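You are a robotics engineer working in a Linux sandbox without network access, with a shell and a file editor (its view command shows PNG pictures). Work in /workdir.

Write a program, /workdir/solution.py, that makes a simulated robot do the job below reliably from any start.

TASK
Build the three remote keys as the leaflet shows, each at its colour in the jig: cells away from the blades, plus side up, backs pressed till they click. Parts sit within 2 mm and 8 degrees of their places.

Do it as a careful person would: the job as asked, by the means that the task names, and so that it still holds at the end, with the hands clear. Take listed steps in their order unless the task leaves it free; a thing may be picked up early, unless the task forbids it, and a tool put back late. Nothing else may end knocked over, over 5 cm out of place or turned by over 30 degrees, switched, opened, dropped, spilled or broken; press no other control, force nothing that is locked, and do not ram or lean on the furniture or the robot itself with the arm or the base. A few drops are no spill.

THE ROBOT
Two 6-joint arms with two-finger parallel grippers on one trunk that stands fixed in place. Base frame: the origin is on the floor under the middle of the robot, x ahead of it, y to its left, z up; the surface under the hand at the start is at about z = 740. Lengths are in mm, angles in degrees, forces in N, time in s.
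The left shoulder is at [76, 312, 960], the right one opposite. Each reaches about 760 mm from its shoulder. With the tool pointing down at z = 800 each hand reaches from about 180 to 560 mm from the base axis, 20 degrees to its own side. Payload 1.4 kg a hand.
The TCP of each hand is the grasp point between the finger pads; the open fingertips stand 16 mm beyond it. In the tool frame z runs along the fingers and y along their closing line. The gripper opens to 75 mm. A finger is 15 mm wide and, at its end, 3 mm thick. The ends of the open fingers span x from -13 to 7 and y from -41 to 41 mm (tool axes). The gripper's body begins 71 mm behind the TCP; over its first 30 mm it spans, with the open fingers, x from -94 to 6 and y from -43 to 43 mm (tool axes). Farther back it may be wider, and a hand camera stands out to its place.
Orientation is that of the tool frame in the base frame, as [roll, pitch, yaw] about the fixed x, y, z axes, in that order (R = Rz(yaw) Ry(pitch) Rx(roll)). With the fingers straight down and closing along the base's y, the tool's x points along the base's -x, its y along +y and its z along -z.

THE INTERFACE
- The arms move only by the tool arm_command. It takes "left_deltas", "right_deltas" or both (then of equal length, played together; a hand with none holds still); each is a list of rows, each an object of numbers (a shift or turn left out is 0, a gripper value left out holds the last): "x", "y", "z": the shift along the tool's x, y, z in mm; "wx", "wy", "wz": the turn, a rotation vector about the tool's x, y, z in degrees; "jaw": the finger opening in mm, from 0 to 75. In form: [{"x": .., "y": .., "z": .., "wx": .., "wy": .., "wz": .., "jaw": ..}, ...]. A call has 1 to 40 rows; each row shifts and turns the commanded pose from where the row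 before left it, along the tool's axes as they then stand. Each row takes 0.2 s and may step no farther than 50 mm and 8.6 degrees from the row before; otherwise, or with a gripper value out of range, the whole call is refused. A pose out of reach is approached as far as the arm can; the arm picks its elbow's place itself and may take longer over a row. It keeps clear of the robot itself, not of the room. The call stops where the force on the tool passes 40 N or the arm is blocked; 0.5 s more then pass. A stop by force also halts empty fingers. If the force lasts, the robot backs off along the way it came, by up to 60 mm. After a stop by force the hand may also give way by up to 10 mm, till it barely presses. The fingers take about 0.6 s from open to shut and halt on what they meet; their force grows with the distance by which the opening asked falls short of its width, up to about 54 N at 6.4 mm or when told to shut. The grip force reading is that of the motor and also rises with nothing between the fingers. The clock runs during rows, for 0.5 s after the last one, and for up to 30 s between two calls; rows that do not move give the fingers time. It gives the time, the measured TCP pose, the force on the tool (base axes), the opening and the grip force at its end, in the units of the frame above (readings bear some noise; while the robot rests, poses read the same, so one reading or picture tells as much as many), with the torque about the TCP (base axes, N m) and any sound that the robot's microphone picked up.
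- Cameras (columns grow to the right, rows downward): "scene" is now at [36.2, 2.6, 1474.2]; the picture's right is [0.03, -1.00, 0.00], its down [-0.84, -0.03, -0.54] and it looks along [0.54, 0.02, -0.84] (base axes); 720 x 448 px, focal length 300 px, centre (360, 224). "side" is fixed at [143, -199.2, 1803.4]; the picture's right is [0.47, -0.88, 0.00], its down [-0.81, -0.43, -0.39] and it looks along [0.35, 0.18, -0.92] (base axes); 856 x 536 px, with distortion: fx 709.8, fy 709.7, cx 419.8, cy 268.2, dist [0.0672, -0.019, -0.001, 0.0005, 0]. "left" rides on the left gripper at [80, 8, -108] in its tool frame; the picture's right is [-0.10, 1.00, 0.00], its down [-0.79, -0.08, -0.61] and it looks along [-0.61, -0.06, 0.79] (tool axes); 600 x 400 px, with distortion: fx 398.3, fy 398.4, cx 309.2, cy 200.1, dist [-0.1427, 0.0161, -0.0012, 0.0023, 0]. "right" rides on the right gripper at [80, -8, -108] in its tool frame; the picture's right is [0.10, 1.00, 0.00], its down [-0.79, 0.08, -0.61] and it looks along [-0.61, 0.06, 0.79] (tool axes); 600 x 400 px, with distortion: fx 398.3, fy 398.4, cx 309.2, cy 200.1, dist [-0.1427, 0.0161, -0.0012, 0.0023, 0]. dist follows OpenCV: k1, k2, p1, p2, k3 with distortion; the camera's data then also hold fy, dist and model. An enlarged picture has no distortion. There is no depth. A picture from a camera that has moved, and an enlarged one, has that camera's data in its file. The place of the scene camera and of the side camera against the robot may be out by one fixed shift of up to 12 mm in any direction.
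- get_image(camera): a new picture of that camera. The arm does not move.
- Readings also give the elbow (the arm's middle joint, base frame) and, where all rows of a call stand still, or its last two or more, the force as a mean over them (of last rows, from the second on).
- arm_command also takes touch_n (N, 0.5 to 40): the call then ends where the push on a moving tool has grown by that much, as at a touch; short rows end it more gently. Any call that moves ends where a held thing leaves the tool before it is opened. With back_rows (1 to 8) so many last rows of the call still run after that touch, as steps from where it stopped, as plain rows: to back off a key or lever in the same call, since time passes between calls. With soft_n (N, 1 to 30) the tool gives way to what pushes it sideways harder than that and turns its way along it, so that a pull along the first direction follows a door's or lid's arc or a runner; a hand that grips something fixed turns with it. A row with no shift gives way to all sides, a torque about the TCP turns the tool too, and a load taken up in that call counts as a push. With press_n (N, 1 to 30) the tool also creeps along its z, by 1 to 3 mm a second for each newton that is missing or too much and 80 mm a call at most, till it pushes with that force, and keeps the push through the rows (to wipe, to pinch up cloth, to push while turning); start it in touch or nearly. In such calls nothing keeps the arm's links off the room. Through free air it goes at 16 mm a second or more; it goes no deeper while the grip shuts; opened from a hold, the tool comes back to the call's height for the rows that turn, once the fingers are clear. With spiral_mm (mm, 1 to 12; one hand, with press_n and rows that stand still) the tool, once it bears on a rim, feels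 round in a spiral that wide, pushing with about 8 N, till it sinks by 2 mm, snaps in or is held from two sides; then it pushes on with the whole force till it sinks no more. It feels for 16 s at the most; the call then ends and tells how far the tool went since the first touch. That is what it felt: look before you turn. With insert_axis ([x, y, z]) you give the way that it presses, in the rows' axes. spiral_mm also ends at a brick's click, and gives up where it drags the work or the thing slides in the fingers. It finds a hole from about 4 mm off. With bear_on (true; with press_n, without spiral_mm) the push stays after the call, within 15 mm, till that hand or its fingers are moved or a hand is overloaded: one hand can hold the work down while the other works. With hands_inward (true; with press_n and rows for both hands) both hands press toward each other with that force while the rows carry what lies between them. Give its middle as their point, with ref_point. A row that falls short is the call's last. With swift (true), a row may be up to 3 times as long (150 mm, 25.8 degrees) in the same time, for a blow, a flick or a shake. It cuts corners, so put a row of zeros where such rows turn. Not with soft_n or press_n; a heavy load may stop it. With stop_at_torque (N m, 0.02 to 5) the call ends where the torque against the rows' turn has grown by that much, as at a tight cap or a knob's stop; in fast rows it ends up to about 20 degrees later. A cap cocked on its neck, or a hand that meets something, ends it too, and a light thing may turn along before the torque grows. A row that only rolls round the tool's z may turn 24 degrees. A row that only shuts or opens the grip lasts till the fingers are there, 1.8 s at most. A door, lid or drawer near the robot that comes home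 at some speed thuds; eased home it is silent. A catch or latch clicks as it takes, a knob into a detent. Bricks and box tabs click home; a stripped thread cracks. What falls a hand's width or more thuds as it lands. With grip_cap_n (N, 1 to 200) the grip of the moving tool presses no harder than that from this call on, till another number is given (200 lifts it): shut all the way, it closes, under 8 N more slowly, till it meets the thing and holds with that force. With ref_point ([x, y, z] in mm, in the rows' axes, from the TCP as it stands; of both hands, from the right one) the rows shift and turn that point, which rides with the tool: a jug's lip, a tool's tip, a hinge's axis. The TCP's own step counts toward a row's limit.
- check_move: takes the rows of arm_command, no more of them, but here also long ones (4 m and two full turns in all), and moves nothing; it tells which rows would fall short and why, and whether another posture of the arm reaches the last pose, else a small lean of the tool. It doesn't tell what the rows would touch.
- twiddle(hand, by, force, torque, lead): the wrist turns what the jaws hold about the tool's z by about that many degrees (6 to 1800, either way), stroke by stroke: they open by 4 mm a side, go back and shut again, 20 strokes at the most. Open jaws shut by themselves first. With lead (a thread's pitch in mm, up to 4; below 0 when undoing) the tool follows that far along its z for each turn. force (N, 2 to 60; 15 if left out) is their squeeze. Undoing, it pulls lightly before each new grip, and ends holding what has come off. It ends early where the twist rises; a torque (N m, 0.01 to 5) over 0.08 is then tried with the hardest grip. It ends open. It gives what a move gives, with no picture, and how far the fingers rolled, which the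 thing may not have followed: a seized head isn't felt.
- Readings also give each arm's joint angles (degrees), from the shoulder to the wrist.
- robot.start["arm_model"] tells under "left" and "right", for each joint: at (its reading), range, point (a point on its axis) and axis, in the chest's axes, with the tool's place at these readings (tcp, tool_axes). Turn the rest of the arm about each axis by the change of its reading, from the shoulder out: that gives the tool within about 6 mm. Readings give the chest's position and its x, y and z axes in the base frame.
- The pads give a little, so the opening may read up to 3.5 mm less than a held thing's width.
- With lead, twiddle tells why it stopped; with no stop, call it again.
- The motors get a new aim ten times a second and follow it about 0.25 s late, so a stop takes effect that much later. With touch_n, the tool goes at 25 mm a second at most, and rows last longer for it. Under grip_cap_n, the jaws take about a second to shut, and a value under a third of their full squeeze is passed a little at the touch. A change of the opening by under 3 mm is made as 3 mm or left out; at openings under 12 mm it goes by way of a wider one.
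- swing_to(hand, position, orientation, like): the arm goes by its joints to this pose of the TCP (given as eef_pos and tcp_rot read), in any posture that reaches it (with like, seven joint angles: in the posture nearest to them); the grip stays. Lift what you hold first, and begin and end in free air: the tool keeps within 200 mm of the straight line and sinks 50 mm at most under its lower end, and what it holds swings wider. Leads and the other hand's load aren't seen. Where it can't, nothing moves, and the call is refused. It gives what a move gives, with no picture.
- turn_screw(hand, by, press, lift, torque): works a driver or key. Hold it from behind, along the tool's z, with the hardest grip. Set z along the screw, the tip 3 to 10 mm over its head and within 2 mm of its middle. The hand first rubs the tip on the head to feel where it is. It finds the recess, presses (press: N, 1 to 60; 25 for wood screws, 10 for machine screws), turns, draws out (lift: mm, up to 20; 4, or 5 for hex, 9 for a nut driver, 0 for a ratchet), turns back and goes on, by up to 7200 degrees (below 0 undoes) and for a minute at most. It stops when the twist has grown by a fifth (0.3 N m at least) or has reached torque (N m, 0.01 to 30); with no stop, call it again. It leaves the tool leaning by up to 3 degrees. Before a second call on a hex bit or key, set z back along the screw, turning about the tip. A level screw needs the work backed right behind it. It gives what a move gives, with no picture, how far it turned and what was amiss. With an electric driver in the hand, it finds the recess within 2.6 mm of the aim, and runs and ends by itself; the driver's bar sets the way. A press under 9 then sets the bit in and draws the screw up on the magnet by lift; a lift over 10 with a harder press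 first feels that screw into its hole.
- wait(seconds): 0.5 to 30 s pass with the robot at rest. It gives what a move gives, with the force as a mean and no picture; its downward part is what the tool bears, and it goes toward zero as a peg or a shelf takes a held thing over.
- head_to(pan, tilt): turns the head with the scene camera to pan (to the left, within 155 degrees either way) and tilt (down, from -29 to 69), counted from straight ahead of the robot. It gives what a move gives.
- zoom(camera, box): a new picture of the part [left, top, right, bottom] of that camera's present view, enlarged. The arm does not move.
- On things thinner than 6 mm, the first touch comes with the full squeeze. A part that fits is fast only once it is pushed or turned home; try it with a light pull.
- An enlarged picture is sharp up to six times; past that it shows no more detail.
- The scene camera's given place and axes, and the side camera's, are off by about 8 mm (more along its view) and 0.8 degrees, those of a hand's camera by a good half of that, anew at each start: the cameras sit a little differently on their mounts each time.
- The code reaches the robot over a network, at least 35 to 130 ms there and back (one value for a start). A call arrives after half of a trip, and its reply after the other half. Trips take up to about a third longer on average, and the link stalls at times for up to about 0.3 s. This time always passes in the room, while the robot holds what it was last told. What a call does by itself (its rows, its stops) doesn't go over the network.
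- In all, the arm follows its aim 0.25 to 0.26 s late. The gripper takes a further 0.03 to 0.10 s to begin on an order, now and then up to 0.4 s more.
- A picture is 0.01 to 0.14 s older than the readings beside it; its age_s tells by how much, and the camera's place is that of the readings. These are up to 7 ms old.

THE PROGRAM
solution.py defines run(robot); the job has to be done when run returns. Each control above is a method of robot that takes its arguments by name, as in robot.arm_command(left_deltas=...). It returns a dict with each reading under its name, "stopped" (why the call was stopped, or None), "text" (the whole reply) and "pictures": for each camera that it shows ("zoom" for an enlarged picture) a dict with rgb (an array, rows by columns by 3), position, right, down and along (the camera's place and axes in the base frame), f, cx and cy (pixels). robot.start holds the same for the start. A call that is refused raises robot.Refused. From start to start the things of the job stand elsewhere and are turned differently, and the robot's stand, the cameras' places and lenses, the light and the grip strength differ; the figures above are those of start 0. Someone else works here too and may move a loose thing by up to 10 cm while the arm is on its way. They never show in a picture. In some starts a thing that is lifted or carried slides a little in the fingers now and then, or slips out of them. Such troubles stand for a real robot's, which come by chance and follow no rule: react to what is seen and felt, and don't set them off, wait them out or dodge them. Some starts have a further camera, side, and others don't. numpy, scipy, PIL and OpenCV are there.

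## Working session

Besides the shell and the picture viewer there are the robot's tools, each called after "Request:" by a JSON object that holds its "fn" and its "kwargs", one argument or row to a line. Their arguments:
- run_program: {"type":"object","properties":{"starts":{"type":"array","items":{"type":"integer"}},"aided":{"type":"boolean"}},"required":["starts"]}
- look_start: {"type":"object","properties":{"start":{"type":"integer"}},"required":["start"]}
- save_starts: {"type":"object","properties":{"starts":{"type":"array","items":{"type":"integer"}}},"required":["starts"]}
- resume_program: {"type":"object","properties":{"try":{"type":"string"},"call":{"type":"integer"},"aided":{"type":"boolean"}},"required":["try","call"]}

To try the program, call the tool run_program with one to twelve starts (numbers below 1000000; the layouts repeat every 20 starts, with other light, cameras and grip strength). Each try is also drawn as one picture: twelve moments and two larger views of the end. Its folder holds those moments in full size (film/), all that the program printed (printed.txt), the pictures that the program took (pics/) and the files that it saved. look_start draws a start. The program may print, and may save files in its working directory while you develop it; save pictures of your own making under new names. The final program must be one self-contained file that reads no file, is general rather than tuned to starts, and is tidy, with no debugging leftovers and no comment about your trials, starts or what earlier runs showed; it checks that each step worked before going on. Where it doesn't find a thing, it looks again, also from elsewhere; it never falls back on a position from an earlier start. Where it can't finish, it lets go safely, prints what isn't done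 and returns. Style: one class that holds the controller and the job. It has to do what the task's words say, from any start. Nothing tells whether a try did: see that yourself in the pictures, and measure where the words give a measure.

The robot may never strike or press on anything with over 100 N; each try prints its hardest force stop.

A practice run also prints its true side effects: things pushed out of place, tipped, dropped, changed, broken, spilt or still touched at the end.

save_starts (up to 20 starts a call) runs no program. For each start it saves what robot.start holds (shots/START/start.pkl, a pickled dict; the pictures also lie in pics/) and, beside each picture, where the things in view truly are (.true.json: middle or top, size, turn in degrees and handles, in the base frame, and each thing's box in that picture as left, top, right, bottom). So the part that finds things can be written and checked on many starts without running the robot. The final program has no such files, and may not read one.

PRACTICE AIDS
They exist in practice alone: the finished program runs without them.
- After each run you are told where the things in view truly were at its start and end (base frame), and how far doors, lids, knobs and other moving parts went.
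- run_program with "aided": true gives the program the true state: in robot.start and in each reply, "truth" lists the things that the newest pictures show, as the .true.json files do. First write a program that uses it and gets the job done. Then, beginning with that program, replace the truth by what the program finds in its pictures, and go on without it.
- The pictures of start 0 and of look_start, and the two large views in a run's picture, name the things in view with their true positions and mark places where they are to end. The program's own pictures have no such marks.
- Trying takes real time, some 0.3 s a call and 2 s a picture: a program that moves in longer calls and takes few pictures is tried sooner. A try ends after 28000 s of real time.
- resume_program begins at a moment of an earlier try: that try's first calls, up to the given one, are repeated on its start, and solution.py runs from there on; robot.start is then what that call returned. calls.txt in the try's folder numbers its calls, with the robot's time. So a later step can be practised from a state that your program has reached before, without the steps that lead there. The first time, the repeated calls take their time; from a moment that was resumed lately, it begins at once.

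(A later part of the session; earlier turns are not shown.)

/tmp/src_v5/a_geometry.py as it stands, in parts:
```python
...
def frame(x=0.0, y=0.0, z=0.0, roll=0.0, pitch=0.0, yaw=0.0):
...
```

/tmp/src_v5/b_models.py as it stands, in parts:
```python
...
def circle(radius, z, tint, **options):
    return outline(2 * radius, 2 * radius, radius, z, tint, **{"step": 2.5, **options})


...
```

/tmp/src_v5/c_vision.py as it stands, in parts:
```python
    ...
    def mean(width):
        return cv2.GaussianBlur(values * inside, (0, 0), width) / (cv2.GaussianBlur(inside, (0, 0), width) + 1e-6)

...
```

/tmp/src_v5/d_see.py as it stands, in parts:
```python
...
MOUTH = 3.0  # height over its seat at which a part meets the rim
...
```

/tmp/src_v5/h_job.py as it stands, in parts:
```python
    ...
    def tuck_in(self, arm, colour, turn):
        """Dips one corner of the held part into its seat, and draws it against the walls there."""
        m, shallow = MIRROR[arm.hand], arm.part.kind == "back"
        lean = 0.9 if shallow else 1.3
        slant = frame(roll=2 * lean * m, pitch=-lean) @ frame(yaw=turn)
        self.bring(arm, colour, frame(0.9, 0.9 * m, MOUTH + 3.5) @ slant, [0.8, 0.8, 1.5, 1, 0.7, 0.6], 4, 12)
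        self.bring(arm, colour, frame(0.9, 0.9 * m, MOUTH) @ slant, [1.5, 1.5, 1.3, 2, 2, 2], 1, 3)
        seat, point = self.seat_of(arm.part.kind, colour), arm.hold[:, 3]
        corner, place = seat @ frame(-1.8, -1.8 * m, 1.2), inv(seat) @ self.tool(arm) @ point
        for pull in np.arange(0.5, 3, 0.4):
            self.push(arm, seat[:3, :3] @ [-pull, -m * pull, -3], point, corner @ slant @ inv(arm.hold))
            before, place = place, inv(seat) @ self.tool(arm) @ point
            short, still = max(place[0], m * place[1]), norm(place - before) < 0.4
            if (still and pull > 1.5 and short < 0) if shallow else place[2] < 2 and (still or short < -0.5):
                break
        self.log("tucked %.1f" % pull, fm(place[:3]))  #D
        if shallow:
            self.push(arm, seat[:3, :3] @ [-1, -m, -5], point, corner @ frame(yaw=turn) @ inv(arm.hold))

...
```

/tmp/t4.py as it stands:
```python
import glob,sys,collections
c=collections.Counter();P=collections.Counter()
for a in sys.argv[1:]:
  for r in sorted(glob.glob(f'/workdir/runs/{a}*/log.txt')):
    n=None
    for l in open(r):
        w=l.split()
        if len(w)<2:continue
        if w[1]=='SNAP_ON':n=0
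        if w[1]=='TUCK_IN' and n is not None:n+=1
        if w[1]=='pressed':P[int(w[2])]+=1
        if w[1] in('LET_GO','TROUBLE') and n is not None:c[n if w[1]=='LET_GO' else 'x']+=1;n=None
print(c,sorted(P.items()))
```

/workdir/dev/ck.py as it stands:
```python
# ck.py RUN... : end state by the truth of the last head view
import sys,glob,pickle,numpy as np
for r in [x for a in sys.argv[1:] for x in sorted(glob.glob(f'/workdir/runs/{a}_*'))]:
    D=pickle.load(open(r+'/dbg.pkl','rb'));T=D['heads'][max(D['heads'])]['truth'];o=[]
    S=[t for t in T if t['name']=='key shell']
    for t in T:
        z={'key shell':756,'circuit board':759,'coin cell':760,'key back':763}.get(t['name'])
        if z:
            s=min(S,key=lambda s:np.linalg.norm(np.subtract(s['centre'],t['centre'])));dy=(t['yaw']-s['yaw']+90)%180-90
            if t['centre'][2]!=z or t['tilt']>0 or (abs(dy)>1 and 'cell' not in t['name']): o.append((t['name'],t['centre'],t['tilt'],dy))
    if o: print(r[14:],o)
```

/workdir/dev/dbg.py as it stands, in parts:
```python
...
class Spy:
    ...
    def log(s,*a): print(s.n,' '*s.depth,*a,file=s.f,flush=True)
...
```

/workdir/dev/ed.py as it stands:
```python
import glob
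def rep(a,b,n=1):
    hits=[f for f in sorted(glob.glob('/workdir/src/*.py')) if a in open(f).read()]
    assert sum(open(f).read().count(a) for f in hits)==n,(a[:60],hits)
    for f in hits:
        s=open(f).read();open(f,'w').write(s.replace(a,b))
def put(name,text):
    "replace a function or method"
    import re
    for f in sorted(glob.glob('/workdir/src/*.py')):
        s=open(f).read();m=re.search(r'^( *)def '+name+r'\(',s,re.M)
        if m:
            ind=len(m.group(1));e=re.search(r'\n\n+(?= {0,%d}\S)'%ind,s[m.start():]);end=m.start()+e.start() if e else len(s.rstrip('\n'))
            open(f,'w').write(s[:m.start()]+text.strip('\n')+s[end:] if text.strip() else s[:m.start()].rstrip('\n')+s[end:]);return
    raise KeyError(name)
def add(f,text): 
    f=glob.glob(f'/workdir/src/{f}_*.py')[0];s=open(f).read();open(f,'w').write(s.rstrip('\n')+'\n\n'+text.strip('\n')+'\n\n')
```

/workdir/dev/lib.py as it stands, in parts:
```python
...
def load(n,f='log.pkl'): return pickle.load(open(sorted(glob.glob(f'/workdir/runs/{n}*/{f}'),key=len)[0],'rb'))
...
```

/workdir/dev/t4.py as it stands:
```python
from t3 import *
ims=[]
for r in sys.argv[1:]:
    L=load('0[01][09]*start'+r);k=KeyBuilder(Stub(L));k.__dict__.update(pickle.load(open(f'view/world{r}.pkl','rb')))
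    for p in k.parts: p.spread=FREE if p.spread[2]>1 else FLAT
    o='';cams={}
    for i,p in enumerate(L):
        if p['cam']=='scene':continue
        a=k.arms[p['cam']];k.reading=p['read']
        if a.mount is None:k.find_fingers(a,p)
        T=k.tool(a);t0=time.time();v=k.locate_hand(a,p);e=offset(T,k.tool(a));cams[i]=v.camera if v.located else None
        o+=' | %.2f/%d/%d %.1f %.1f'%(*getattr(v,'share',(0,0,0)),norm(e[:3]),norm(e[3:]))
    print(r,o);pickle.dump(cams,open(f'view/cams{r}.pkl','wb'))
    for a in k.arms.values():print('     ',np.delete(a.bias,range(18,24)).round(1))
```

Request:
{"fn": "run_program", "kwargs": {
  "starts": [158,159,160,161,162,163,164,165,166,167,168,169],
  "aided": true
}}

```text
start 158: the program ran to its end; ended at 625 s after 583 calls; force stops 0; side effects: none; picture: runs/063_start158/film.png
truly, at the start (base frame, mm): key shell middle [483.0, 246.0, 759.0], turned -83.0 degrees; circuit board middle [468.0, -188.0, 759.0], turned -88.0 degrees; coin cell middle [572.0, 295.0, 753.0], turned -80.0 degrees; key shell middle [472.0, 182.0, 759.0], turned -95.0 degrees; circuit board middle [460.0, -246.0, 759.0], turned -90.0 degrees; coin cell middle [573.0, 243.0, 757.0], turned -90.0 degrees; key shell middle [477.0, 308.0, 759.0], turned -90.0 degrees; circuit board middle [463.0, -306.0, 759.0], turned -87.0 degrees; coin cell middle [575.0, 197.0, 748.0], turned -91.0 degrees; key back middle [559.0, -419.0, 744.0], turned 103.0 degrees; key back middle [550.0, -183.0, 754.0], turned -90.0 degrees; key back middle [675.0, -300.0, 744.0], turned -162.0 degrees
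truly, at the end (base frame, mm): key shell middle [502.0, 73.0, 756.0], turned -90.0 degrees; circuit board middle [482.0, 73.0, 759.0], turned -89.0 degrees; coin cell middle [467.0, -76.0, 760.0], turned -48.0 degrees; key shell middle [502.0, -2.0, 756.0], turned -90.0 degrees; circuit board middle [482.0, -76.0, 759.0], turned -90.0 degrees; coin cell middle [467.0, 73.0, 760.0], turned -150.0 degrees; key shell middle [501.0, -77.0, 756.0], turned -90.0 degrees; circuit board middle [481.0, -1.0, 759.0], turned -90.0 degrees; coin cell middle [465.0, -1.0, 760.0], turned -129.0 degrees; key back middle [482.0, 73.0, 763.0], turned 90.0 degrees; key back middle [482.0, -2.0, 763.0], turned -90.0 degrees; key back middle [481.0, -77.0, 763.0], turned -90.0 degrees

start 159: the program ran to its end; ended at 913 s after 882 calls; force stops 0; side effects: none; picture: runs/063_start159/film.png
truly, at the start (base frame, mm): key shell middle [457.0, 256.0, 759.0], turned -84.0 degrees; circuit board middle [487.0, -169.0, 759.0], turned -84.0 degrees; coin cell middle [545.0, 330.0, 757.0], turned -84.0 degrees; key shell middle [452.0, 194.0, 759.0], turned -82.0 degrees; circuit board middle [500.0, -229.0, 759.0], turned -85.0 degrees; coin cell middle [545.0, 263.0, 755.0], turned -69.0 degrees; key shell middle [457.0, 321.0, 759.0], turned -89.0 degrees; circuit board middle [512.0, -291.0, 759.0], turned -84.0 degrees; coin cell middle [540.0, 214.0, 748.0], turned -76.0 degrees; key back middle [686.0, -222.0, 744.0], turned -16.0 degrees; key back middle [619.0, -132.0, 747.0], turned -142.0 degrees; key back middle [584.0, -223.0, 754.0], turned -84.0 degrees
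truly, at the end (base frame, mm): key shell middle [500.0, 90.0, 756.0], turned -84.0 degrees; circuit board middle [480.0, 89.0, 759.0], turned -84.0 degrees; coin cell middle [464.0, 87.0, 760.0], turned -149.0 degrees; key shell middle [508.0, 15.0, 756.0], turned -84.0 degrees; circuit board middle [497.0, -63.0, 759.0], turned -84.0 degrees; coin cell middle [482.0, -64.0, 760.0], turned -166.0 degrees; key shell middle [516.0, -60.0, 756.0], turned -84.0 degrees; circuit board middle [487.0, 12.0, 759.0], turned -84.0 degrees; coin cell middle [473.0, 11.0, 760.0], turned -98.0 degrees; key back middle [480.0, 88.0, 763.0], turned 96.0 degrees; key back middle [488.0, 13.0, 763.0], turned -84.0 degrees; key back middle [497.0, -62.0, 763.0], turned -84.0 degrees
fit_part: a shell is not where it was
fit_part: the red back doesn't click

start 160: the program ran to its end; ended at 595 s after 613 calls; force stops 0; side effects: none; picture: runs/063_start160/film.png
truly, at the start (base frame, mm): key shell middle [457.0, 188.0, 759.0], turned -88.0 degrees; circuit board middle [475.0, -233.0, 759.0], turned -85.0 degrees; coin cell middle [533.0, 247.0, 748.0], turned -74.0 degrees; key shell middle [445.0, 126.0, 759.0], turned -88.0 degrees; circuit board middle [480.0, -303.0, 759.0], turned -87.0 degrees; coin cell middle [546.0, 201.0, 757.0], turned -85.0 degrees; key shell middle [439.0, 254.0, 759.0], turned -91.0 degrees; circuit board middle [487.0, -361.0, 759.0], turned -85.0 degrees; coin cell middle [547.0, 138.0, 757.0], turned -67.0 degrees; key back middle [643.0, -376.0, 748.0], turned 18.0 degrees; key back middle [625.0, -183.0, 748.0], turned -75.0 degrees; key back middle [571.0, -288.0, 754.0], turned -85.0 degrees
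truly, at the end (base frame, mm): key shell middle [491.0, 25.0, 756.0], turned -85.0 degrees; circuit board middle [485.0, -126.0, 759.0], turned -85.0 degrees; coin cell middle [456.0, 22.0, 760.0], turned -110.0 degrees; key shell middle [499.0, -50.0, 756.0], turned -85.0 degrees; circuit board middle [478.0, -52.0, 759.0], turned -84.0 degrees; coin cell middle [463.0, -53.0, 760.0], turned -108.0 degrees; key shell middle [506.0, -124.0, 756.0], turned -85.0 degrees; circuit board middle [470.0, 22.0, 759.0], turned -85.0 degrees; coin cell middle [470.0, -127.0, 760.0], turned -82.0 degrees; key back middle [471.0, 23.0, 763.0], turned 96.0 degrees; key back middle [479.0, -52.0, 763.0], turned -84.0 degrees; key back middle [486.0, -126.0, 763.0], turned -84.0 degrees

start 161: the program ran to its end; ended at 701 s after 694 calls; force stops 0; side effects: none; picture: runs/063_start161/film.png
truly, at the start (base frame, mm): key shell middle [489.0, 237.0, 759.0], turned -87.0 degrees; circuit board middle [478.0, -195.0, 759.0], turned -90.0 degrees; coin cell middle [572.0, 281.0, 748.0], turned -83.0 degrees; key shell middle [493.0, 167.0, 759.0], turned -90.0 degrees; circuit board middle [478.0, -259.0, 759.0], turned -90.0 degrees; coin cell middle [575.0, 240.0, 748.0], turned -93.0 degrees; key shell middle [489.0, 297.0, 759.0], turned -89.0 degrees; circuit board middle [481.0, -319.0, 759.0], turned -92.0 degrees; coin cell middle [591.0, 178.0, 753.0], turned -85.0 degrees; key back middle [568.0, -407.0, 744.0], turned -6.0 degrees; key back middle [568.0, -195.0, 754.0], turned -90.0 degrees; key back middle [668.0, -314.0, 744.0], turned -23.0 degrees
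truly, at the end (base frame, mm): key shell middle [518.0, 61.0, 756.0], turned -90.0 degrees; circuit board middle [498.0, 60.0, 759.0], turned -90.0 degrees; coin cell middle [483.0, 60.0, 760.0], turned -106.0 degrees; key shell middle [518.0, -14.0, 756.0], turned -90.0 degrees; circuit board middle [498.0, -89.0, 759.0], turned -89.0 degrees; coin cell middle [483.0, -14.0, 760.0], turned -122.0 degrees; key shell middle [518.0, -89.0, 756.0], turned -90.0 degrees; circuit board middle [499.0, -14.0, 759.0], turned -89.0 degrees; coin cell middle [483.0, -89.0, 760.0], turned 170.0 degrees; key back middle [498.0, 61.0, 763.0], turned 90.0 degrees; key back middle [498.0, -14.0, 763.0], turned -90.0 degrees; key back middle [498.0, -89.0, 763.0], turned 90.0 degrees

start 162: the program ran to its end; ended at 679 s after 640 calls; force stops 0; side effects: none; picture: runs/063_start162/film.png
truly, at the start (base frame, mm): key shell middle [479.0, 233.0, 759.0], turned -88.0 degrees; circuit board middle [461.0, -199.0, 759.0], turned -90.0 degrees; coin cell middle [575.0, 270.0, 748.0], turned -92.0 degrees; key shell middle [480.0, 160.0, 759.0], turned -86.0 degrees; circuit board middle [461.0, -263.0, 759.0], turned -90.0 degrees; coin cell middle [573.0, 227.0, 757.0], turned -90.0 degrees; key shell middle [478.0, 298.0, 759.0], turned -91.0 degrees; circuit board middle [472.0, -321.0, 759.0], turned -86.0 degrees; coin cell middle [570.0, 172.0, 754.0], turned -91.0 degrees; key back middle [575.0, -387.0, 747.0], turned -165.0 degrees; key back middle [551.0, -199.0, 754.0], turned -90.0 degrees; key back middle [551.0, -263.0, 754.0], turned -90.0 degrees
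truly, at the end (base frame, mm): key shell middle [502.0, 57.0, 756.0], turned -90.0 degrees; circuit board middle [482.0, 57.0, 759.0], turned -90.0 degrees; coin cell middle [467.0, 57.0, 760.0], turned -94.0 degrees; key shell middle [502.0, -17.0, 756.0], turned -90.0 degrees; circuit board middle [482.0, -93.0, 759.0], turned -91.0 degrees; coin cell middle [466.0, -17.0, 760.0], turned -125.0 degrees; key shell middle [502.0, -93.0, 756.0], turned -90.0 degrees; circuit board middle [482.0, -17.0, 759.0], turned -91.0 degrees; coin cell middle [467.0, -93.0, 760.0], turned -161.0 degrees; key back middle [482.0, 57.0, 763.0], turned -89.0 degrees; key back middle [482.0, -17.0, 763.0], turned -89.0 degrees; key back middle [482.0, -93.0, 763.0], turned -90.0 degrees
fit_part: a shell is not where it was

start 163: the program ran to its end; ended at 599 s after 591 calls; force stops 0; side effects: none; picture: runs/063_start163/film.png
truly, at the start (base frame, mm): key shell middle [441.0, 305.0, 759.0], turned -84.0 degrees; circuit board middle [472.0, -120.0, 759.0], turned -84.0 degrees; coin cell middle [531.0, 365.0, 752.0], turned -84.0 degrees; key shell middle [448.0, 241.0, 759.0], turned -84.0 degrees; circuit board middle [479.0, -184.0, 759.0], turned -84.0 degrees; coin cell middle [536.0, 316.0, 757.0], turned -84.0 degrees; key shell middle [447.0, 365.0, 759.0], turned -88.0 degrees; circuit board middle [486.0, -247.0, 759.0], turned -84.0 degrees; coin cell middle [536.0, 270.0, 748.0], turned -101.0 degrees; key back middle [607.0, -364.0, 744.0], turned 24.0 degrees; key back middle [662.0, -119.0, 744.0], turned -160.0 degrees; key back middle [645.0, -234.0, 748.0], turned 99.0 degrees
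truly, at the end (base frame, mm): key shell middle [484.0, 138.0, 756.0], turned -84.0 degrees; circuit board middle [464.0, 136.0, 759.0], turned -83.0 degrees; coin cell middle [465.0, -15.0, 760.0], turned 120.0 degrees; key shell middle [493.0, 64.0, 756.0], turned -84.0 degrees; circuit board middle [474.0, 62.0, 759.0], turned -83.0 degrees; coin cell middle [459.0, 60.0, 760.0], turned -134.0 degrees; key shell middle [500.0, -11.0, 756.0], turned -84.0 degrees; circuit board middle [480.0, -13.0, 759.0], turned -84.0 degrees; coin cell middle [449.0, 134.0, 760.0], turned 155.0 degrees; key back middle [464.0, 136.0, 763.0], turned 97.0 degrees; key back middle [473.0, 62.0, 763.0], turned -83.0 degrees; key back middle [480.0, -13.0, 763.0], turned 97.0 degrees

start 164: the program ran to its end; ended at 701 s after 652 calls; force stops 0; side effects: none; picture: runs/063_start164/film.png
truly, at the start (base frame, mm): key shell middle [458.0, 299.0, 759.0], turned -84.0 degrees; circuit board middle [486.0, -126.0, 759.0], turned -84.0 degrees; coin cell middle [549.0, 364.0, 754.0], turned -89.0 degrees; key shell middle [470.0, 233.0, 759.0], turned -75.0 degrees; circuit board middle [489.0, -188.0, 759.0], turned -82.0 degrees; coin cell middle [551.0, 306.0, 757.0], turned -79.0 degrees; key shell middle [456.0, 370.0, 759.0], turned -85.0 degrees; circuit board middle [499.0, -253.0, 759.0], turned -84.0 degrees; coin cell middle [560.0, 245.0, 757.0], turned -84.0 degrees; key back middle [704.0, -185.0, 744.0], turned 49.0 degrees; key back middle [623.0, -65.0, 748.0], turned -64.0 degrees; key back middle [582.0, -180.0, 754.0], turned -84.0 degrees; leaflet middle [769.0, 122.0, 873.0], turned -85.0 degrees
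truly, at the end (base frame, mm): key shell middle [501.0, 133.0, 756.0], turned -84.0 degrees; circuit board middle [480.0, 131.0, 759.0], turned -84.0 degrees; coin cell middle [482.0, -22.0, 760.0], turned -167.0 degrees; key shell middle [507.0, 58.0, 756.0], turned -84.0 degrees; circuit board middle [488.0, 55.0, 759.0], turned -84.0 degrees; coin cell middle [466.0, 129.0, 760.0], turned -8.0 degrees; key shell middle [516.0, -17.0, 756.0], turned -84.0 degrees; circuit board middle [497.0, -20.0, 759.0], turned -84.0 degrees; coin cell middle [472.0, 53.0, 760.0], turned -108.0 degrees; key back middle [481.0, 131.0, 763.0], turned 96.0 degrees; key back middle [488.0, 56.0, 763.0], turned -84.0 degrees; key back middle [496.0, -19.0, 763.0], turned -84.0 degrees

start 165: the program ran to its end; ended at 769 s after 724 calls; force stops 0; side effects: none; picture: runs/063_start165/film.png
truly, at the start (base frame, mm): key shell middle [489.0, 202.0, 759.0], turned -93.0 degrees; circuit board middle [455.0, -222.0, 759.0], turned -93.0 degrees; coin cell middle [585.0, 252.0, 754.0], turned -104.0 degrees; key shell middle [484.0, 132.0, 759.0], turned -97.0 degrees; circuit board middle [449.0, -281.0, 759.0], turned -93.0 degrees; coin cell middle [578.0, 183.0, 748.0], turned -98.0 degrees; key shell middle [490.0, 259.0, 759.0], turned -94.0 degrees; circuit board middle [458.0, -346.0, 759.0], turned -95.0 degrees; coin cell middle [573.0, 131.0, 754.0], turned -83.0 degrees; key back middle [539.0, -354.0, 754.0], turned -93.0 degrees; key back middle [583.0, -137.0, 751.0], turned 64.0 degrees; key back middle [542.0, -290.0, 754.0], turned -93.0 degrees
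truly, at the end (base frame, mm): key shell middle [507.0, 31.0, 756.0], turned -93.0 degrees; circuit board middle [487.0, 32.0, 759.0], turned -92.0 degrees; coin cell middle [468.0, -42.0, 760.0], turned 13.0 degrees; key shell middle [503.0, -44.0, 756.0], turned -92.0 degrees; circuit board middle [479.0, -117.0, 759.0], turned -92.0 degrees; coin cell middle [471.0, 33.0, 760.0], turned -23.0 degrees; key shell middle [500.0, -119.0, 756.0], turned -93.0 degrees; circuit board middle [483.0, -42.0, 759.0], turned -92.0 degrees; coin cell middle [464.0, -117.0, 760.0], turned 73.0 degrees; key back middle [487.0, 32.0, 763.0], turned -92.0 degrees; key back middle [483.0, -43.0, 763.0], turned 88.0 degrees; key back middle [480.0, -118.0, 763.0], turned -92.0 degrees
fit_part: a back is not where it was
fit_part: stopped in row 30 (left hand): the held thing left the tool; the commanded pose is now the measured one

start 166: the program ran to its end; ended at 634 s after 637 calls; force stops 1, the hardest at 40 N; side effects: none; picture: runs/063_start166/film.png
truly, at the start (base frame, mm): key shell middle [443.0, 243.0, 759.0], turned -90.0 degrees; circuit board middle [473.0, -191.0, 759.0], turned -91.0 degrees; coin cell middle [544.0, 304.0, 757.0], turned -80.0 degrees; key shell middle [465.0, 175.0, 759.0], turned -82.0 degrees; circuit board middle [465.0, -248.0, 759.0], turned -98.0 degrees; coin cell middle [550.0, 238.0, 755.0], turned -96.0 degrees; key shell middle [448.0, 310.0, 759.0], turned -92.0 degrees; circuit board middle [463.0, -313.0, 759.0], turned -87.0 degrees; coin cell middle [550.0, 181.0, 757.0], turned -87.0 degrees; key back middle [692.0, -272.0, 744.0], turned 65.0 degrees; key back middle [544.0, -120.0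, 753.0], turned 119.0 degrees; key back middle [549.0, -245.0, 754.0], turned -87.0 degrees
truly, at the end (base frame, mm): key shell middle [485.0, 72.0, 756.0], turned -87.0 degrees; circuit board middle [464.0, 71.0, 759.0], turned -87.0 degrees; coin cell middle [450.0, 70.0, 760.0], turned -29.0 degrees; key shell middle [489.0, -3.0, 756.0], turned -87.0 degrees; circuit board middle [473.0, -79.0, 759.0], turned -87.0 degrees; coin cell middle [458.0, -79.0, 760.0], turned -84.0 degrees; key shell middle [492.0, -78.0, 756.0], turned -87.0 degrees; circuit board middle [469.0, -4.0, 759.0], turned -86.0 degrees; coin cell middle [453.0, -5.0, 760.0], turned -100.0 degrees; key back middle [465.0, 71.0, 763.0], turned 93.0 degrees; key back middle [469.0, -4.0, 763.0], turned 93.0 degrees; key back middle [472.0, -79.0, 763.0], turned -87.0 degrees
fit_part: stopped in row 1 (left hand): the force on the tool passed its limit at 40 N (the readings are from after the stop); the commanded pose is now the measured one

start 167: the program ran to its end; ended at 785 s after 720 calls; force stops 0; side effects: none; picture: runs/063_start167/film.png
truly, at the start (base frame, mm): key shell middle [462.0, 122.0, 759.0], turned -93.0 degrees; circuit board middle [428.0, -303.0, 759.0], turned -93.0 degrees; coin cell middle [551.0, 170.0, 748.0], turned -94.0 degrees; key shell middle [453.0, 60.0, 759.0], turned -95.0 degrees; circuit board middle [437.0, -370.0, 759.0], turned -93.0 degrees; coin cell middle [547.0, 96.0, 748.0], turned -90.0 degrees; key shell middle [472.0, 185.0, 759.0], turned -93.0 degrees; circuit board middle [421.0, -431.0, 759.0], turned -93.0 degrees; coin cell middle [545.0, 56.0, 748.0], turned -97.0 degrees; key back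 middle [549.0, -521.0, 744.0], turned -163.0 degrees; key back middle [581.0, -323.0, 748.0], turned 23.0 degrees; key back middle [577.0, -430.0, 748.0], turned -34.0 degrees; leaflet middle [768.0, -225.0, 873.0], turned -93.0 degrees
truly, at the end (base frame, mm): key shell middle [484.0, -51.0, 756.0], turned -93.0 degrees; circuit board middle [454.0, -199.0, 759.0], turned -93.0 degrees; coin cell middle [448.0, -49.0, 760.0], turned -124.0 degrees; key shell middle [479.0, -125.0, 756.0], turned -93.0 degrees; circuit board middle [459.0, -123.0, 759.0], turned -93.0 degrees; coin cell middle [439.0, -199.0, 760.0], turned -89.0 degrees; key shell middle [475.0, -200.0, 756.0], turned -93.0 degrees; circuit board middle [463.0, -50.0, 759.0], turned -94.0 degrees; coin cell middle [445.0, -123.0, 760.0], turned -108.0 degrees; key back middle [464.0, -49.0, 763.0], turned -93.0 degrees; key back middle [459.0, -124.0, 763.0], turned 87.0 degrees; key back middle [455.0, -199.0, 763.0], turned 86.0 degrees
fit_part: a shell is not where it was
fit_part: stopped in row 6 (right hand): the held thing left the tool; the commanded pose is now the measured one

start 168: the program ran to its end; ended at 691 s after 663 calls; force stops 0; side effects: none; picture: runs/063_start168/film.png
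truly, at the start (base frame, mm): key shell middle [503.0, 278.0, 759.0], turned -100.0 degrees; circuit board middle [450.0, -140.0, 759.0], turned -95.0 degrees; coin cell middle [606.0, 337.0, 757.0], turned -98.0 degrees; key shell middle [499.0, 218.0, 759.0], turned -95.0 degrees; circuit board middle [461.0, -205.0, 759.0], turned -96.0 degrees; coin cell middle [587.0, 275.0, 752.0], turned -92.0 degrees; key shell middle [511.0, 346.0, 759.0], turned -95.0 degrees; circuit board middle [437.0, -268.0, 759.0], turned -95.0 degrees; coin cell middle [595.0, 210.0, 757.0], turned -91.0 degrees; key back middle [420.0, -362.0, 744.0], turned -156.0 degrees; key back middle [539.0, -149.0, 754.0], turned -95.0 degrees; key back middle [651.0, -192.0, 744.0], turned 180.0 degrees
truly, at the end (base frame, mm): key shell middle [514.0, 111.0, 756.0], turned -95.0 degrees; circuit board middle [495.0, 113.0, 759.0], turned -96.0 degrees; coin cell middle [472.0, 38.0, 760.0], turned -137.0 degrees; key shell middle [507.0, 35.0, 756.0], turned -95.0 degrees; circuit board middle [487.0, 36.0, 759.0], turned -95.0 degrees; coin cell middle [464.0, -36.0, 760.0], turned 44.0 degrees; key shell middle [499.0, -39.0, 756.0], turned -95.0 degrees; circuit board middle [478.0, -38.0, 759.0], turned -96.0 degrees; coin cell middle [479.0, 115.0, 760.0], turned -100.0 degrees; key back middle [495.0, 113.0, 763.0], turned -96.0 degrees; key back middle [487.0, 37.0, 763.0], turned -95.0 degrees; key back middle [479.0, -37.0, 763.0], turned -95.0 degrees

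start 169: the program ran to its end; ended at 697 s after 706 calls; force stops 0; side effects: none; picture: runs/063_start169/film.png
truly, at the start (base frame, mm): key shell middle [494.0, 129.0, 759.0], turned -91.0 degrees; circuit board middle [437.0, -301.0, 759.0], turned -93.0 degrees; coin cell middle [583.0, 181.0, 752.0], turned -107.0 degrees; key shell middle [504.0, 66.0, 759.0], turned -97.0 degrees; circuit board middle [434.0, -360.0, 759.0], turned -95.0 degrees; coin cell middle [576.0, 135.0, 748.0], turned -96.0 degrees; key shell middle [502.0, 190.0, 759.0], turned -95.0 degrees; circuit board middle [428.0, -423.0, 759.0], turned -95.0 degrees; coin cell middle [586.0, 71.0, 748.0], turned -96.0 degrees; key back middle [485.0, -513.0, 744.0], turned 42.0 degrees; key back middle [530.0, -305.0, 754.0], turned -95.0 degrees; key back middle [710.0, -426.0, 744.0], turned 38.0 degrees
truly, at the end (base frame, mm): key shell middle [505.0, -46.0, 756.0], turned -95.0 degrees; circuit board middle [478.0, -118.0, 759.0], turned -95.0 degrees; coin cell middle [456.0, -192.0, 760.0], turned 91.0 degrees; key shell middle [498.0, -120.0, 756.0], turned -95.0 degrees; circuit board middle [471.0, -193.0, 759.0], turned -94.0 degrees; coin cell middle [471.0, -42.0, 760.0], turned -113.0 degrees; key shell middle [491.0, -195.0, 756.0], turned -95.0 degrees; circuit board middle [486.0, -43.0, 759.0], turned -95.0 degrees; coin cell middle [463.0, -117.0, 760.0], turned -82.0 degrees; key back middle [485.0, -44.0, 763.0], turned 85.0 degrees; key back middle [478.0, -118.0, 763.0], turned -95.0 degrees; key back middle [471.0, -193.0, 763.0], turned 86.0 degrees
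```

```bash
cd /workdir; dev/sm 063; python3 dev/ck.py 063; python3 /tmp/t4.py 062 063; sed -i "s#runs/0\[2-5\]\*#runs/06[2-9]*#" /tmp/t3.py; python3 /tmp/t3.py 2>/dev/null
```

```text
== 063_start158 |17 shR |49 shW |78 shB |122 boR T153:2.9[-3.6 -2.5 3.3] |158 boW T185:2.9[-2.4 -2.5 2.4] |190 boB T224:2.9[-1.9 -2.7 2.4] |239 ceR (263 sl5.1 xy-0.2,0.4 0.88/0.89) N (276 sl4.1 xy-0.1,0.3 0.88/0.96) |277 ceW (305 sl2.0 xy1.6,-1.3 0.97/1.0) N |321 ceB SD (384 sl10.8 xy0.7,-0.0 0.66/1.0) N (401 sl2.1 xy0.6,-0.2 0.82/0.95) |412 baR P11 |455 baW SEARCH T511:2.5[2.3 -1.8 0.7] P14 (523 sl4.4 xy0.8,-0.4 0.84/0.75) |523 baB P14 END 573
== 063_start159 |17 shR |55 shW |86 shB SD !116 a shell is not where it was |127 shB |175 boR |209 boW |241 boB |283 ceR (317 sl4.6 xy-0.2,-0.3 0.78/0.99) N (333 sl3.8 xy-0.6,0.1 0.95/0.87) |334 ceW (404 sl1.5 xy1.6,-1.2 0.99/1.0) N |428 ceB SD N |521 baR !685 the red back doesn't click SD |711 baR T745:2.5[3.6 2.9 0.7] P11 |756 baW T814:2.5[2.7 -2.6 1.2] P11 (825 sl4.0 xy0.3,-0.2 0.89/0.73) |825 baB P11 (872 sl10.9 xy0.6,-0.7 0.87/0.78) END 872
== 063_start160 |17 shR |46 shW |76 shB SD |140 boR |168 boW |201 boB |241 ceR (292 sl0.7 xy1.2,-0.0 1.0/1.0) N (305 sl3.9 xy0.0,1.3 0.88/0.93) |306 ceW (358 sl3.2 xy0.2,0.3 0.93/1.0) N |372 ceB N |451 baR T491:2.9[2.4 -1.7 1.3] P11 |502 baW P14 (551 sl3.9 xy0.9,-0.6 0.88/0.84) |551 baB P11 END 603
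== 063_start161 |17 shR |49 shW |79 shB SD |147 boR |177 boW |209 boB T242:2.9[-2.1 -1.6 2.2] |257 ceR SEARCH (305 sl4.3 xy-0.1,0.3 0.85/0.93) N (317 sl3.9 xy-0.2,0.4 0.88/0.92) |318 ceW N |419 ceB SD (497 sl5.8 xy0.5,-0.2 0.56/0.96) N |523 baR T558:2.5[1.0 -1.5 2.3] T591:2.5[2.1 -2.9 1.6] P11 |602 baW P11 (645 sl0.1 xy0.8,-0.5 0.81/0.96) |645 baB P14 (684 sl1.0 xy0.2,-0.6 0.83/0.96) END 684
== 063_start162 |17 shR |51 shW |84 shB SD !110 a shell is not where it was |121 shB |161 boR |187 boW |217 boB |260 ceR (296 sl5.1 xy1.2,-0.9 0.94/1.0) N (320 sl4.7 xy0.3,0.1 0.81/0.98) |321 ceW N |360 ceB SD (438 sl10.8 xy0.7,0.3 0.63/0.99) N |467 baR P14 |514 baW T550:2.5[4.5 -3.7 2.2] P14 (586 sl3.7 xy0.8,0.5 0.82/0.78) |586 baB T619:2.5[2.2 -1.6 1.1] P11 END 630
== 063_start163 |17 shR |50 shW |83 shB |124 boR |159 boW |192 boB |229 ceR (264 sl7.4 xy-0.3,0.8 0.89/0.82) N (276 sl3.6 xy0.0,0.7 0.9/0.95) |277 ceW (309 sl7.7 xy0.6,-0.2 0.7/1.0) N (326 sl4.6 xy-0.5,0.6 0.92/0.86) |327 ceB SD N (415 sl3.7 xy-1.1,-0.3 0.96/1.0) |426 baR P11 |477 baW P11 |525 baB P14 END 581
== 063_start164 |17 shR |49 shW |86 shB |124 boR |155 boW |186 boB |228 ceR (269 sl5.6 xy0.8,-0.1 0.64/0.94) N (284 sl3.2 xy-0.0,0.4 0.88/0.99) |285 ceW N |342 ceB SD (402 sl2.0 xy1.2,0.1 0.97/1.0) N |428 baR DRAG SEARCH SD T530:2.9[2.4 2.5 0.7] P14 |542 baW P11 |589 baB P11 END 642
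== 063_start165 |17 shR |49 shW |87 shB !90 a back is not where it was |100 shB SD |167 boR |205 boW |231 boB |268 ceR !285 SLIP |295 ceR (353 sl3.8 xy0.6,-0.7 0.95/1.0) N |369 ceW SD N |459 ceB SD (531 sl0.7 xy1.4,0.6 0.94/1.0) N |558 baR P11 |599 baW P14 (640 sl4.8 xy0.8,-0.2 0.8/0.8) |640 baB T677:2.9[4.1 -5.7 2.0] P11 END 714
== 063_start166 |17 shR |46 shW |79 shB |117 boR (148 sl0.9 xy0.5,-0.8 0.72/0.73) |148 boW |182 boB |221 ceR N |284 ceW N |331 ceB SD !357 stopped in row 1 (left hand): the force on the tool passed its limit a SD |384 ceB N (447 sl1.9 xy-0.7,-1.2 0.99/1.0) |458 baR P14 |511 baW P11 |550 baB T579:2.9[5.2 -3.8 2.0] T616:2.5[1.6 -3.0 -0.1] P11 END 627
== 063_start167 |17 shR |57 shW |100 shB SD !133 a shell is not where it was |143 shB SEARCH SD |212 boR T247:2.9[-2.3 -3.0 1.9] |252 boW !268 SLIP |278 boW |310 boB T337:2.9[-1.9 -2.9 2.6] |352 ceR N |400 ceW (444 sl7.2 xy-0.4,0.5 0.79/0.99) N |461 ceB (512 sl2.0 xy-0.4,1.6 0.97/1.0) N (526 sl1.2 xy0.1,1.3 0.97/1.0) |537 baR P11 |591 baW P14 (651 sl9.3 xy0.7,-0.4 0.81/0.83) |651 baB P11 END 710
== 063_start168 |17 shR |50 shW |79 shB |128 boR |168 boW |196 boB T226:2.9[-1.6 -2.9 2.6] |241 ceR (271 sl2.4 xy1.4,-0.4 0.99/0.99) N (284 sl3.9 xy-1.2,0.4 0.96/0.99) |285 ceW N (360 sl3.6 xy-0.2,0.5 0.93/0.98) |361 ceB SD N |454 baR SD T519:2.5[7.7 5.1 1.9] P14 (555 sl10.0 xy0.5,0.4 0.77/0.85) |555 baW P11 (602 sl1.9 xy0.8,-0.2 0.74/0.79) |602 baB T642:2.9[3.9 -3.0 1.4] P11 END 653
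== 063_start169 |17 shR |57 shW |92 shB SD |159 boR |188 boW |218 boB |264 ceR (320 sl2.1 xy1.6,-1.0 1.0/1.0) N |333 ceW (420 sl7.6 xy1.3,-0.3 0.68/0.99) N |439 ceB SD (494 sl2.3 xy1.6,0.8 0.99/1.0) N |517 baR P11 |561 baW P11 (611 sl9.0 xy0.8,-0.6 0.83/0.87) |611 baB DRAG SEARCH P14 END 696
063_start158 [('coin cell', [467.0, -76.0, 760.0], 5, 42.0)]
Counter({1: 34, 2: 5, 'x': 1}) [(11, 26), (14, 13)]
063_start158 556 right 68 d 0.0 0.0 e -1.0 -1.0 back 766.0 1 0.0 shell 756.0 0 board 759.0 0 cell 760.0 5
063_start161 552 right 38 d -2.0 2.0 e -2.0 3.0 back 767.0 2 0.0 shell 756.0 0 board 759.0 2 cell 760.0 2
063_start161 585 right 38 d -2.0 1.0 e -3.0 0.0 back 766.0 3 0.0 shell 756.0 0 board 760.0 8 cell 761.0 8
063_start161 629 right 38 d -2.0 1.0 e -2.0 2.0 back 766.0 2 0.0 shell 756.0 0 board 760.0 9 cell 761.0 9
063_start164 523 left 38 d -1.3 -1.8 e -2.3 -2.8 back 767.0 2 0.0 shell 756.0 0 board 759.0 1 cell 760.0 2
48 5
[ -1.46   0.44  -2.06   0.25 766.4    2.     0.   756.     0.   759.4    4.   760.4    5.2 ]
[ -0.93   0.6   -1.04   0.59 766.14   1.95   0.26 756.     0.   759.     0.02 760.     0.02]
[1.14 0.8  1.42 0.91 1.42 0.65 0.75 0.   0.   0.   0.15 0.   0.15]
763 0 0
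764 2 0
765 16 0
766 11 3
767 14 2
768 4 0
769 0 0
770 0 0
```

```bash
cd /workdir/dev && export OMP_NUM_THREADS=1 && cat > /tmp/t5.py <<'E'
import glob,pickle,re,numpy as np
from numpy.linalg import inv
rows=[]
for r in sorted(glob.glob('/workdir/runs/0[3-6]*')):
    try:L=open(r+'/log.txt').read().split('\n');D=pickle.load(open(r+'/dbg.pkl','rb'))
    except Exception:continue
    snap=False;looks=[];N=sorted(D['looks']);cur=None
    for l in L:
        w=l.split()
        if len(w)<2:continue
        if w[1]=='SNAP_ON':snap=True;hand=w[2];col=w[3]
        if w[1]=='TUCK_IN':looks=[];cur=None
        if w[1] in('LET_GO','TROUBLE'):snap=False
        if w[1]=='SOUND' and cur and 'snap' in l:cur['click']=1
        if snap and w[1]=='look' and ' at [' in l:looks.append((int(w[0]),np.array([float(x) for x in l.split(' at [')[1].split(']')[0].split()])))
        if snap and w[1]=='tucked' and len(looks)>1:
            n=looks[-1][0];T=D['looks'].get(n,{}).get('truth')
            nx=[m for m in N if m>n]
            if not T or not nx:continue
            def rel(p,m):
                st=pickle.loads(D['looks'][m]['state']);S=st['parts'][st['built'][col]['shell']][0];return (inv(S)@[*p[:3],1])[:3]-[0,0,6.2]
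            P=looks[-1][1]
            near=lambda nm:min([t for t in T if t['name']==nm],key=lambda t:np.linalg.norm(np.array(t['centre'])-P[:3]),default=None)
            b,s,c,bo=map(near,('key back','key shell','coin cell','circuit board'))
            if None in(b,s,c,bo):continue
            y=np.radians(s['yaw']+90);R=np.array([[np.cos(y),np.sin(y)],[-np.sin(y),np.cos(y)]])
            d=R@(np.array(b['centre'])-s['centre'])[:2]+[20,0];m=np.array([1,1 if hand=='right' else -1,1])
            cur=dict(r=r[14:],n=n,new=r[14:17]>='062',est=rel(P,nx[0])*m,hov=rel(looks[-2][1],n)*m,true=np.r_[d,b['centre'][2]-763]*m,bt=bo['tilt'],cz=c['centre'][2],click=0);rows.append(cur)
pickle.dump(rows,open('/tmp/hop.pkl','wb'))
E
python3 /tmp/t5.py; cat > /tmp/t6.py <<'E'
import pickle,numpy as np,cv2
R=pickle.load(open('/tmp/hop.pkl','rb'));np.set_printoptions(precision=2,suppress=True)
im=np.full((520,1560,3),255,np.uint8)
for j,(key,new) in enumerate((('hov',0),('est',0),('est',1))):
    f=lambda p:(int(260+520*j+p[0]*70),int(260-p[1]*70))
    for g in range(-3,4):
        cv2.line(im,f((g,-3.5)),f((g,3.5)),(200*(g!=0),)*3);cv2.line(im,f((-3.5,g)),f((3.5,g)),(200*(g!=0),)*3)
    for r in R:
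        if r['new']==new:
            cv2.circle(im,f(r[key]),3,(0,0,255) if r['bt']>5 else (0,170,255) if r['bt']>1 else (0,150,0),-1)
            if not r['click']:cv2.circle(im,f(r[key]),8,(255,0,0),2)
cv2.imwrite('/workdir/view/a.png',im)
O=[r for r in R if not r['new']]
for k in('hov','est','true'):A=np.array([r[k] for r in O]);print(k,np.median(A,0),A.std(0))
A=np.array([r['true']-r['est'] for r in O]);print(A.mean(0),A.std(0))
E
python3 /tmp/t6.py
```

```text
hov [0.97 0.8  6.5 ] [2.39 0.95 5.1 ]
est [0.74 0.76 2.8 ] [2.83 1.16 5.96]
true [0.   0.33 3.  ] [2.76 1.24 5.99]
[-0.42 -0.32 -0.02] [0.68 0.6  0.51]
```

View /workdir/view/a.png

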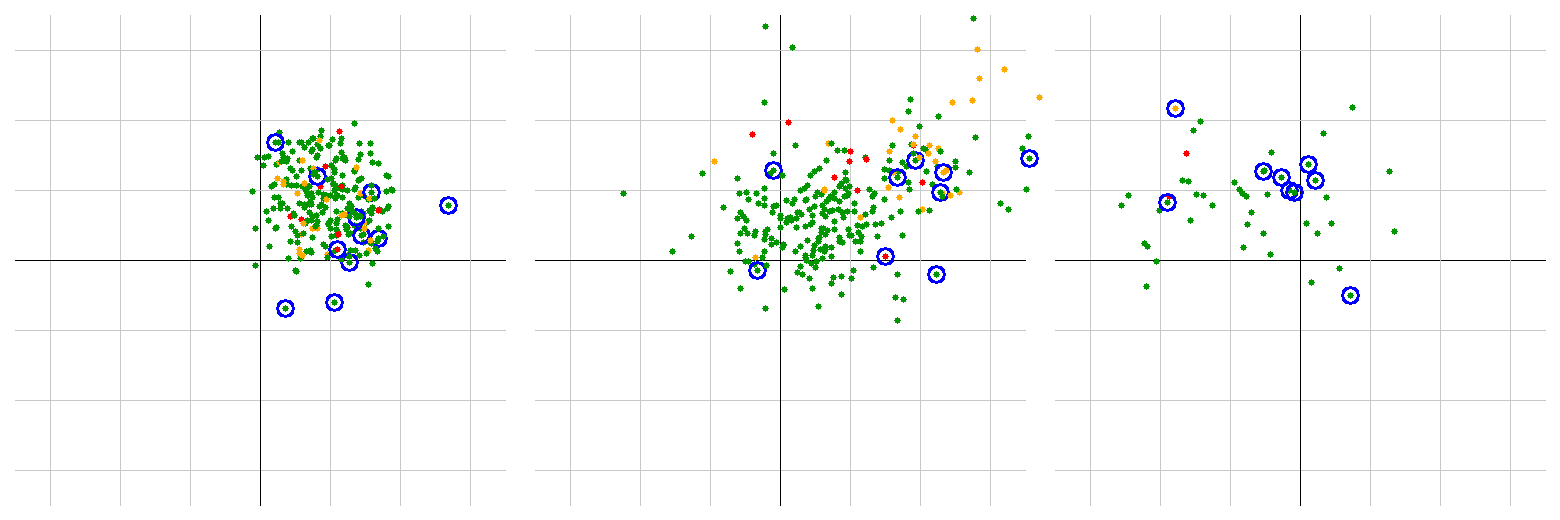

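```bash
cd /workdir/dev && export OMP_NUM_THREADS=1 && cp /tmp/src_v5/h_job.py ../src/h_job.py && python3 - <<'E'
from ed import *
rep('''        lean = 0.9 if shallow else 1.3
''','''        lean, gap = (0.9, 0.3) if shallow else (1.3, 0.9)
''')
rep('frame(0.9, 0.9 * m, MOUTH','frame(gap, gap * m, MOUTH',2)
E
cd ..; dev/lg 063_start166 331 386 | cut -c1-190; dev/lg 063_start159 521 690 | grep -vE "servo|pull|push" | cut -c1-170 | head -40
```

```text
331 INK 0.283 o0.78 [0]
331 FIT_PART cell blue
331 plan 103 left turn None tool [563.5 222.1 768.0 0.7 -2.1 -71.2] w 20 0.3s
331 PICK cell11 
333 look l cam 0.90/88/1 jump 1.2 0.4 cell 0.88 [562.3 226.7 754.1 0.9 54.3 -70.1]
333 plan 103 left turn None tool [563.5 223.0 768.3 0.5 -5.7 -70.9] w 20 0.1s
335 look l cam 0.73/292/1 jump 1.1 0.2 cell 0.70 [562.1 228.3 754.7 0.9 49.8 -70.2]
337 look l cam 0.69/372/2 jump 0.7 0.2 cell 0.20 [562.1 228.3 754.7 0.9 49.8 -70.2]
339 servo 2 left [0.6 -0.3 -1.0 0 0.2 -0.0] F [-1.6 -0.4 0.9]
340 look l cam 0.67/334/2 jump 0.1 0.1 cell 0.22 [562.1 228.3 754.7 0.9 49.8 -70.2]
344 servo 4 left [-0.7 0.8 -0.5 0 0.2 0.1] F [-5.0 -0.3 -1.0]
345 look l cam 0.65/275/2 jump 0.6 0.1 cell 0.45 [562.9 228.4 754.7 0.8 50.3 -70.2]
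345 servo 0 left [-1.5 0 -0.6 -0.4 0 0.0] F [-5.0 -0.3 -1.0]
346 jaw 16.5 18.7 8.6
348 look l cam 0.75/585/1 jump 1.3 0.2
348 SET_DOWN left 
350 look l cam 0.62/715/2 jump 1.3 0.1
352 servo 2 left [-0.3 1.4 -0.9 0.2 0.1 -0.2] F [0.4 -0.8 -2.4]
353 look l cam 0.43/374/2 jump 1.5 0.3
354 STOPPED stopped in row 1 (left hand): the force on the tool passed its limit at 40 N (the readings are from after the stop); the commanded pose is now the measured on
357 TROUBLE set_down stopped in row 1 (left hand): the force on the tool passed its limit at 40 N (the readings are from after the stop); the commanded pose is now the me
357 TROUBLE fit_part stopped in row 1 (left hand): the force on the tool passed its limit at 40 N (the readings are from after the stop); the commanded pose is now the me
357 RECOVER
357 SET_DOWN left 
360 look l cam 0.63/842/2 jump 0.6 0.2
362 servo 2 left [-0.1 0.2 -1.4 0 0.1 -0.2] F [0.4 0.4 -3.2]
363 look l cam 0.39/478/2 jump 0.1 0.1
369 servo 6 left [0.7 -0.5 1.4 -0.4 0.1 -0.1] F [-0.4 -0.8 -2.4]
369 LET_GO left 8
370 jaw 28.0 27.6 0.0
374 look r cam 0.82/480/1 jump 0.8 0.1 cell 1.00 [344.5 -7.5 740.0 0 0.0 -58.4]F
374 SURVEY
384 FIT_PART cell blue
384 plan 2 right turn 285 tool [344.5 -7.5 756.2 0 0 41.6] w 20 1.0s
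384 PICK cell11 
384 plan 2 right turn 285 tool [344.5 -7.5 756.2 0 0 41.6] w 20 1.1s
386 look r cam 0.83/640/1 jump 0.2 0.1 cell 1.00 [344.5 -7.5 740.0 0 0.0 -58.4]F
521 FIT_PART back red
521 plan 134 right turn 0 tool [687.2 -202.1 759.1 0 -40.0 -15.0] w 68 0.0s
521 PICK back6 
521 plan 134 right turn 0 tool [687.2 -202.1 759.1 0 -40.0 -15.0] w 68 0.0s
523 look r cam 0.77/112/1 jump 1.5 0.4 back 0.84 [692.9 -203.7 740.0 0 0 -104.9]F
525 look r cam 0.69/124/2 jump 0.4 0.2 back 0.66 [692.9 -203.6 740.0 0 0 -104.9]F
528 look r cam 0.64/127/2 jump 0.8 0.3 back 0.61 [692.9 -203.6 740.0 0 0 -104.9]F
536 look r cam 0.56/135/2 jump 1.0 0.2 back 0.56 [692.3 -203.3 740.0 0 0 -105.5]F
539 look r cam 0.61/137/2 jump 1.1 0.1 back 0.56 [692.3 -203.2 740.0 0 0 -105.5]F
540 jaw 64.5 67.2 21.3
542 look r cam 0.89/37/1 jump 0.6 0.3 held 0.80 [-4.8 -0.2 -19.6 -38.0 -1.2 -91.2] at [670.4 -199.8 789.5 1.4 -0.6 -106.7]
543 INSERT right red 0
544 look r cam 0.84/403/1 jump 1.2 0.6 held 0.80 [-4.8 -0.2 -19.6 -37.8 -1.2 -91.2] at [489.6 91.1 810.4 0.7 -1.9 6.6]
546 look r cam 0.71/534/1 jump 0.7 0.1 held 0.88 [-4.7 -0.2 -19.6 -38.0 -1.3 -91.2] at [482.9 101.5 775.0 -0.1 -0.5 7.0]
546 SNAP_ON right red 0
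546 TUCK_IN right red 0
555 look r cam 0.69/450/2 jump 0.9 0.1 held 0.77 [-4.8 -0.2 -19.6 -37.9 -1.2 -91.3] at [480.1 102.2 764.0 1.8 1.2 7.4]
558 look r cam 0.68/462/2 jump 0.2 0 held 0.78 [-4.8 -0.2 -19.6 -37.8 -1.3 -91.3] at [482.1 102.2 764.9 2.0 0.8 7.6]
561 look r cam 0.65/434/2 jump 0.5 0.2 held 0.88 [-4.7 -0.2 -19.5 -38.0 -1.3 -91.2] at [482.3 102.5 760.4 1.8 1.0 7.7]
561 mouth [-0.2 1.0 2.2]
566 tucked 2.1 [1.7 -2.6 0.6]
568 jaw 60.0 67.0 55.9
576 look r cam 0.68/421/2 jump 0.8 0.1 held 0.91 [-4.7 -0.1 -19.5 -38.0 -1.2 -91.2] at [482.4 101.5 760.1 1.3 -0.7 7.9]
578 look r cam 0.75/463/1 jump 1.0 0.2 held 0.80 [-4.8 -0.1 -19.6 -37.9 -1.2 -91.2] at [480.8 99.6 784.1 1.3 -0.3 7.9]
578 TUCK_IN right red 0
581 look r cam 0.69/447/2 jump 0.3 0.1 held 0.77 [-4.8 -0.1 -19.6 -37.9 -1.2 -91.2] at [481.1 101.7 763.7 1.9 0.8 7.0]
584 look r cam 0.66/435/2 jump 0.4 0.1 held 0.89 [-4.7 -0.1 -19.5 -38.0 -1.2 -91.2] at [481.9 102.7 760.5 1.7 0.7 7.1]
584 mouth [-0.3 1.2 2.3]
588 tucked 1.7 [2.2 -2.0 0.8]
590 jaw 60.0 67.0 55.3
599 look r cam 0.70/411/2 jump 0.6 0.2 held 0.89 [-4.7 -0.1 -19.5 -38.1 -1.2 -91.2] at [482.2 101.7 759.9 0.8 -0.4 6.8]
601 look r cam 0.77/466/1 jump 0.9 0.1 held 0.76 [-4.8 -0.1 -19.6 -37.8 -1.2 -91.2] at [479.6 99.7 782.5 0.9 -0.1 6.7]
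601 TUCK_IN right red 0
614 look r cam 0.68/448/2 jump 0.5 0.1 held 0.80 [-4.8 -0.1 -19.6 -37.8 -1.2 -91.2] at [480.4 102.3 763.7 1.8 0.9 7.2]
624 look r cam 0.68/465/2 jump 0.2 0.1 held 0.77 [-4.8 -0.1 -19.6 -37.8 -1.2 -91.2] at [481.8 103.4 765.5 1.9 0.7 7.2]
626 look r cam 0.68/446/2 jump 0.2 0.1 held 0.76 [-4.8 -0.1 -19.6 -37.8 -1.2 -91.2] at [481.7 103.3 762.1 2.0 0.6 7.2]
626 mouth [-0.5 1.2 3.9]
630 tucked 1.7 [2.4 -2.7 1.1]
632 jaw 60.0 67.0 55.7
642 look r cam 0.70/419/2 jump 1.3 0.1 held 0.92 [-4.7 -0.1 -19.5 -38.2 -1.2 -91.2] at [482.0 101.0 760.0 1.3 -0.6 7.2]
```

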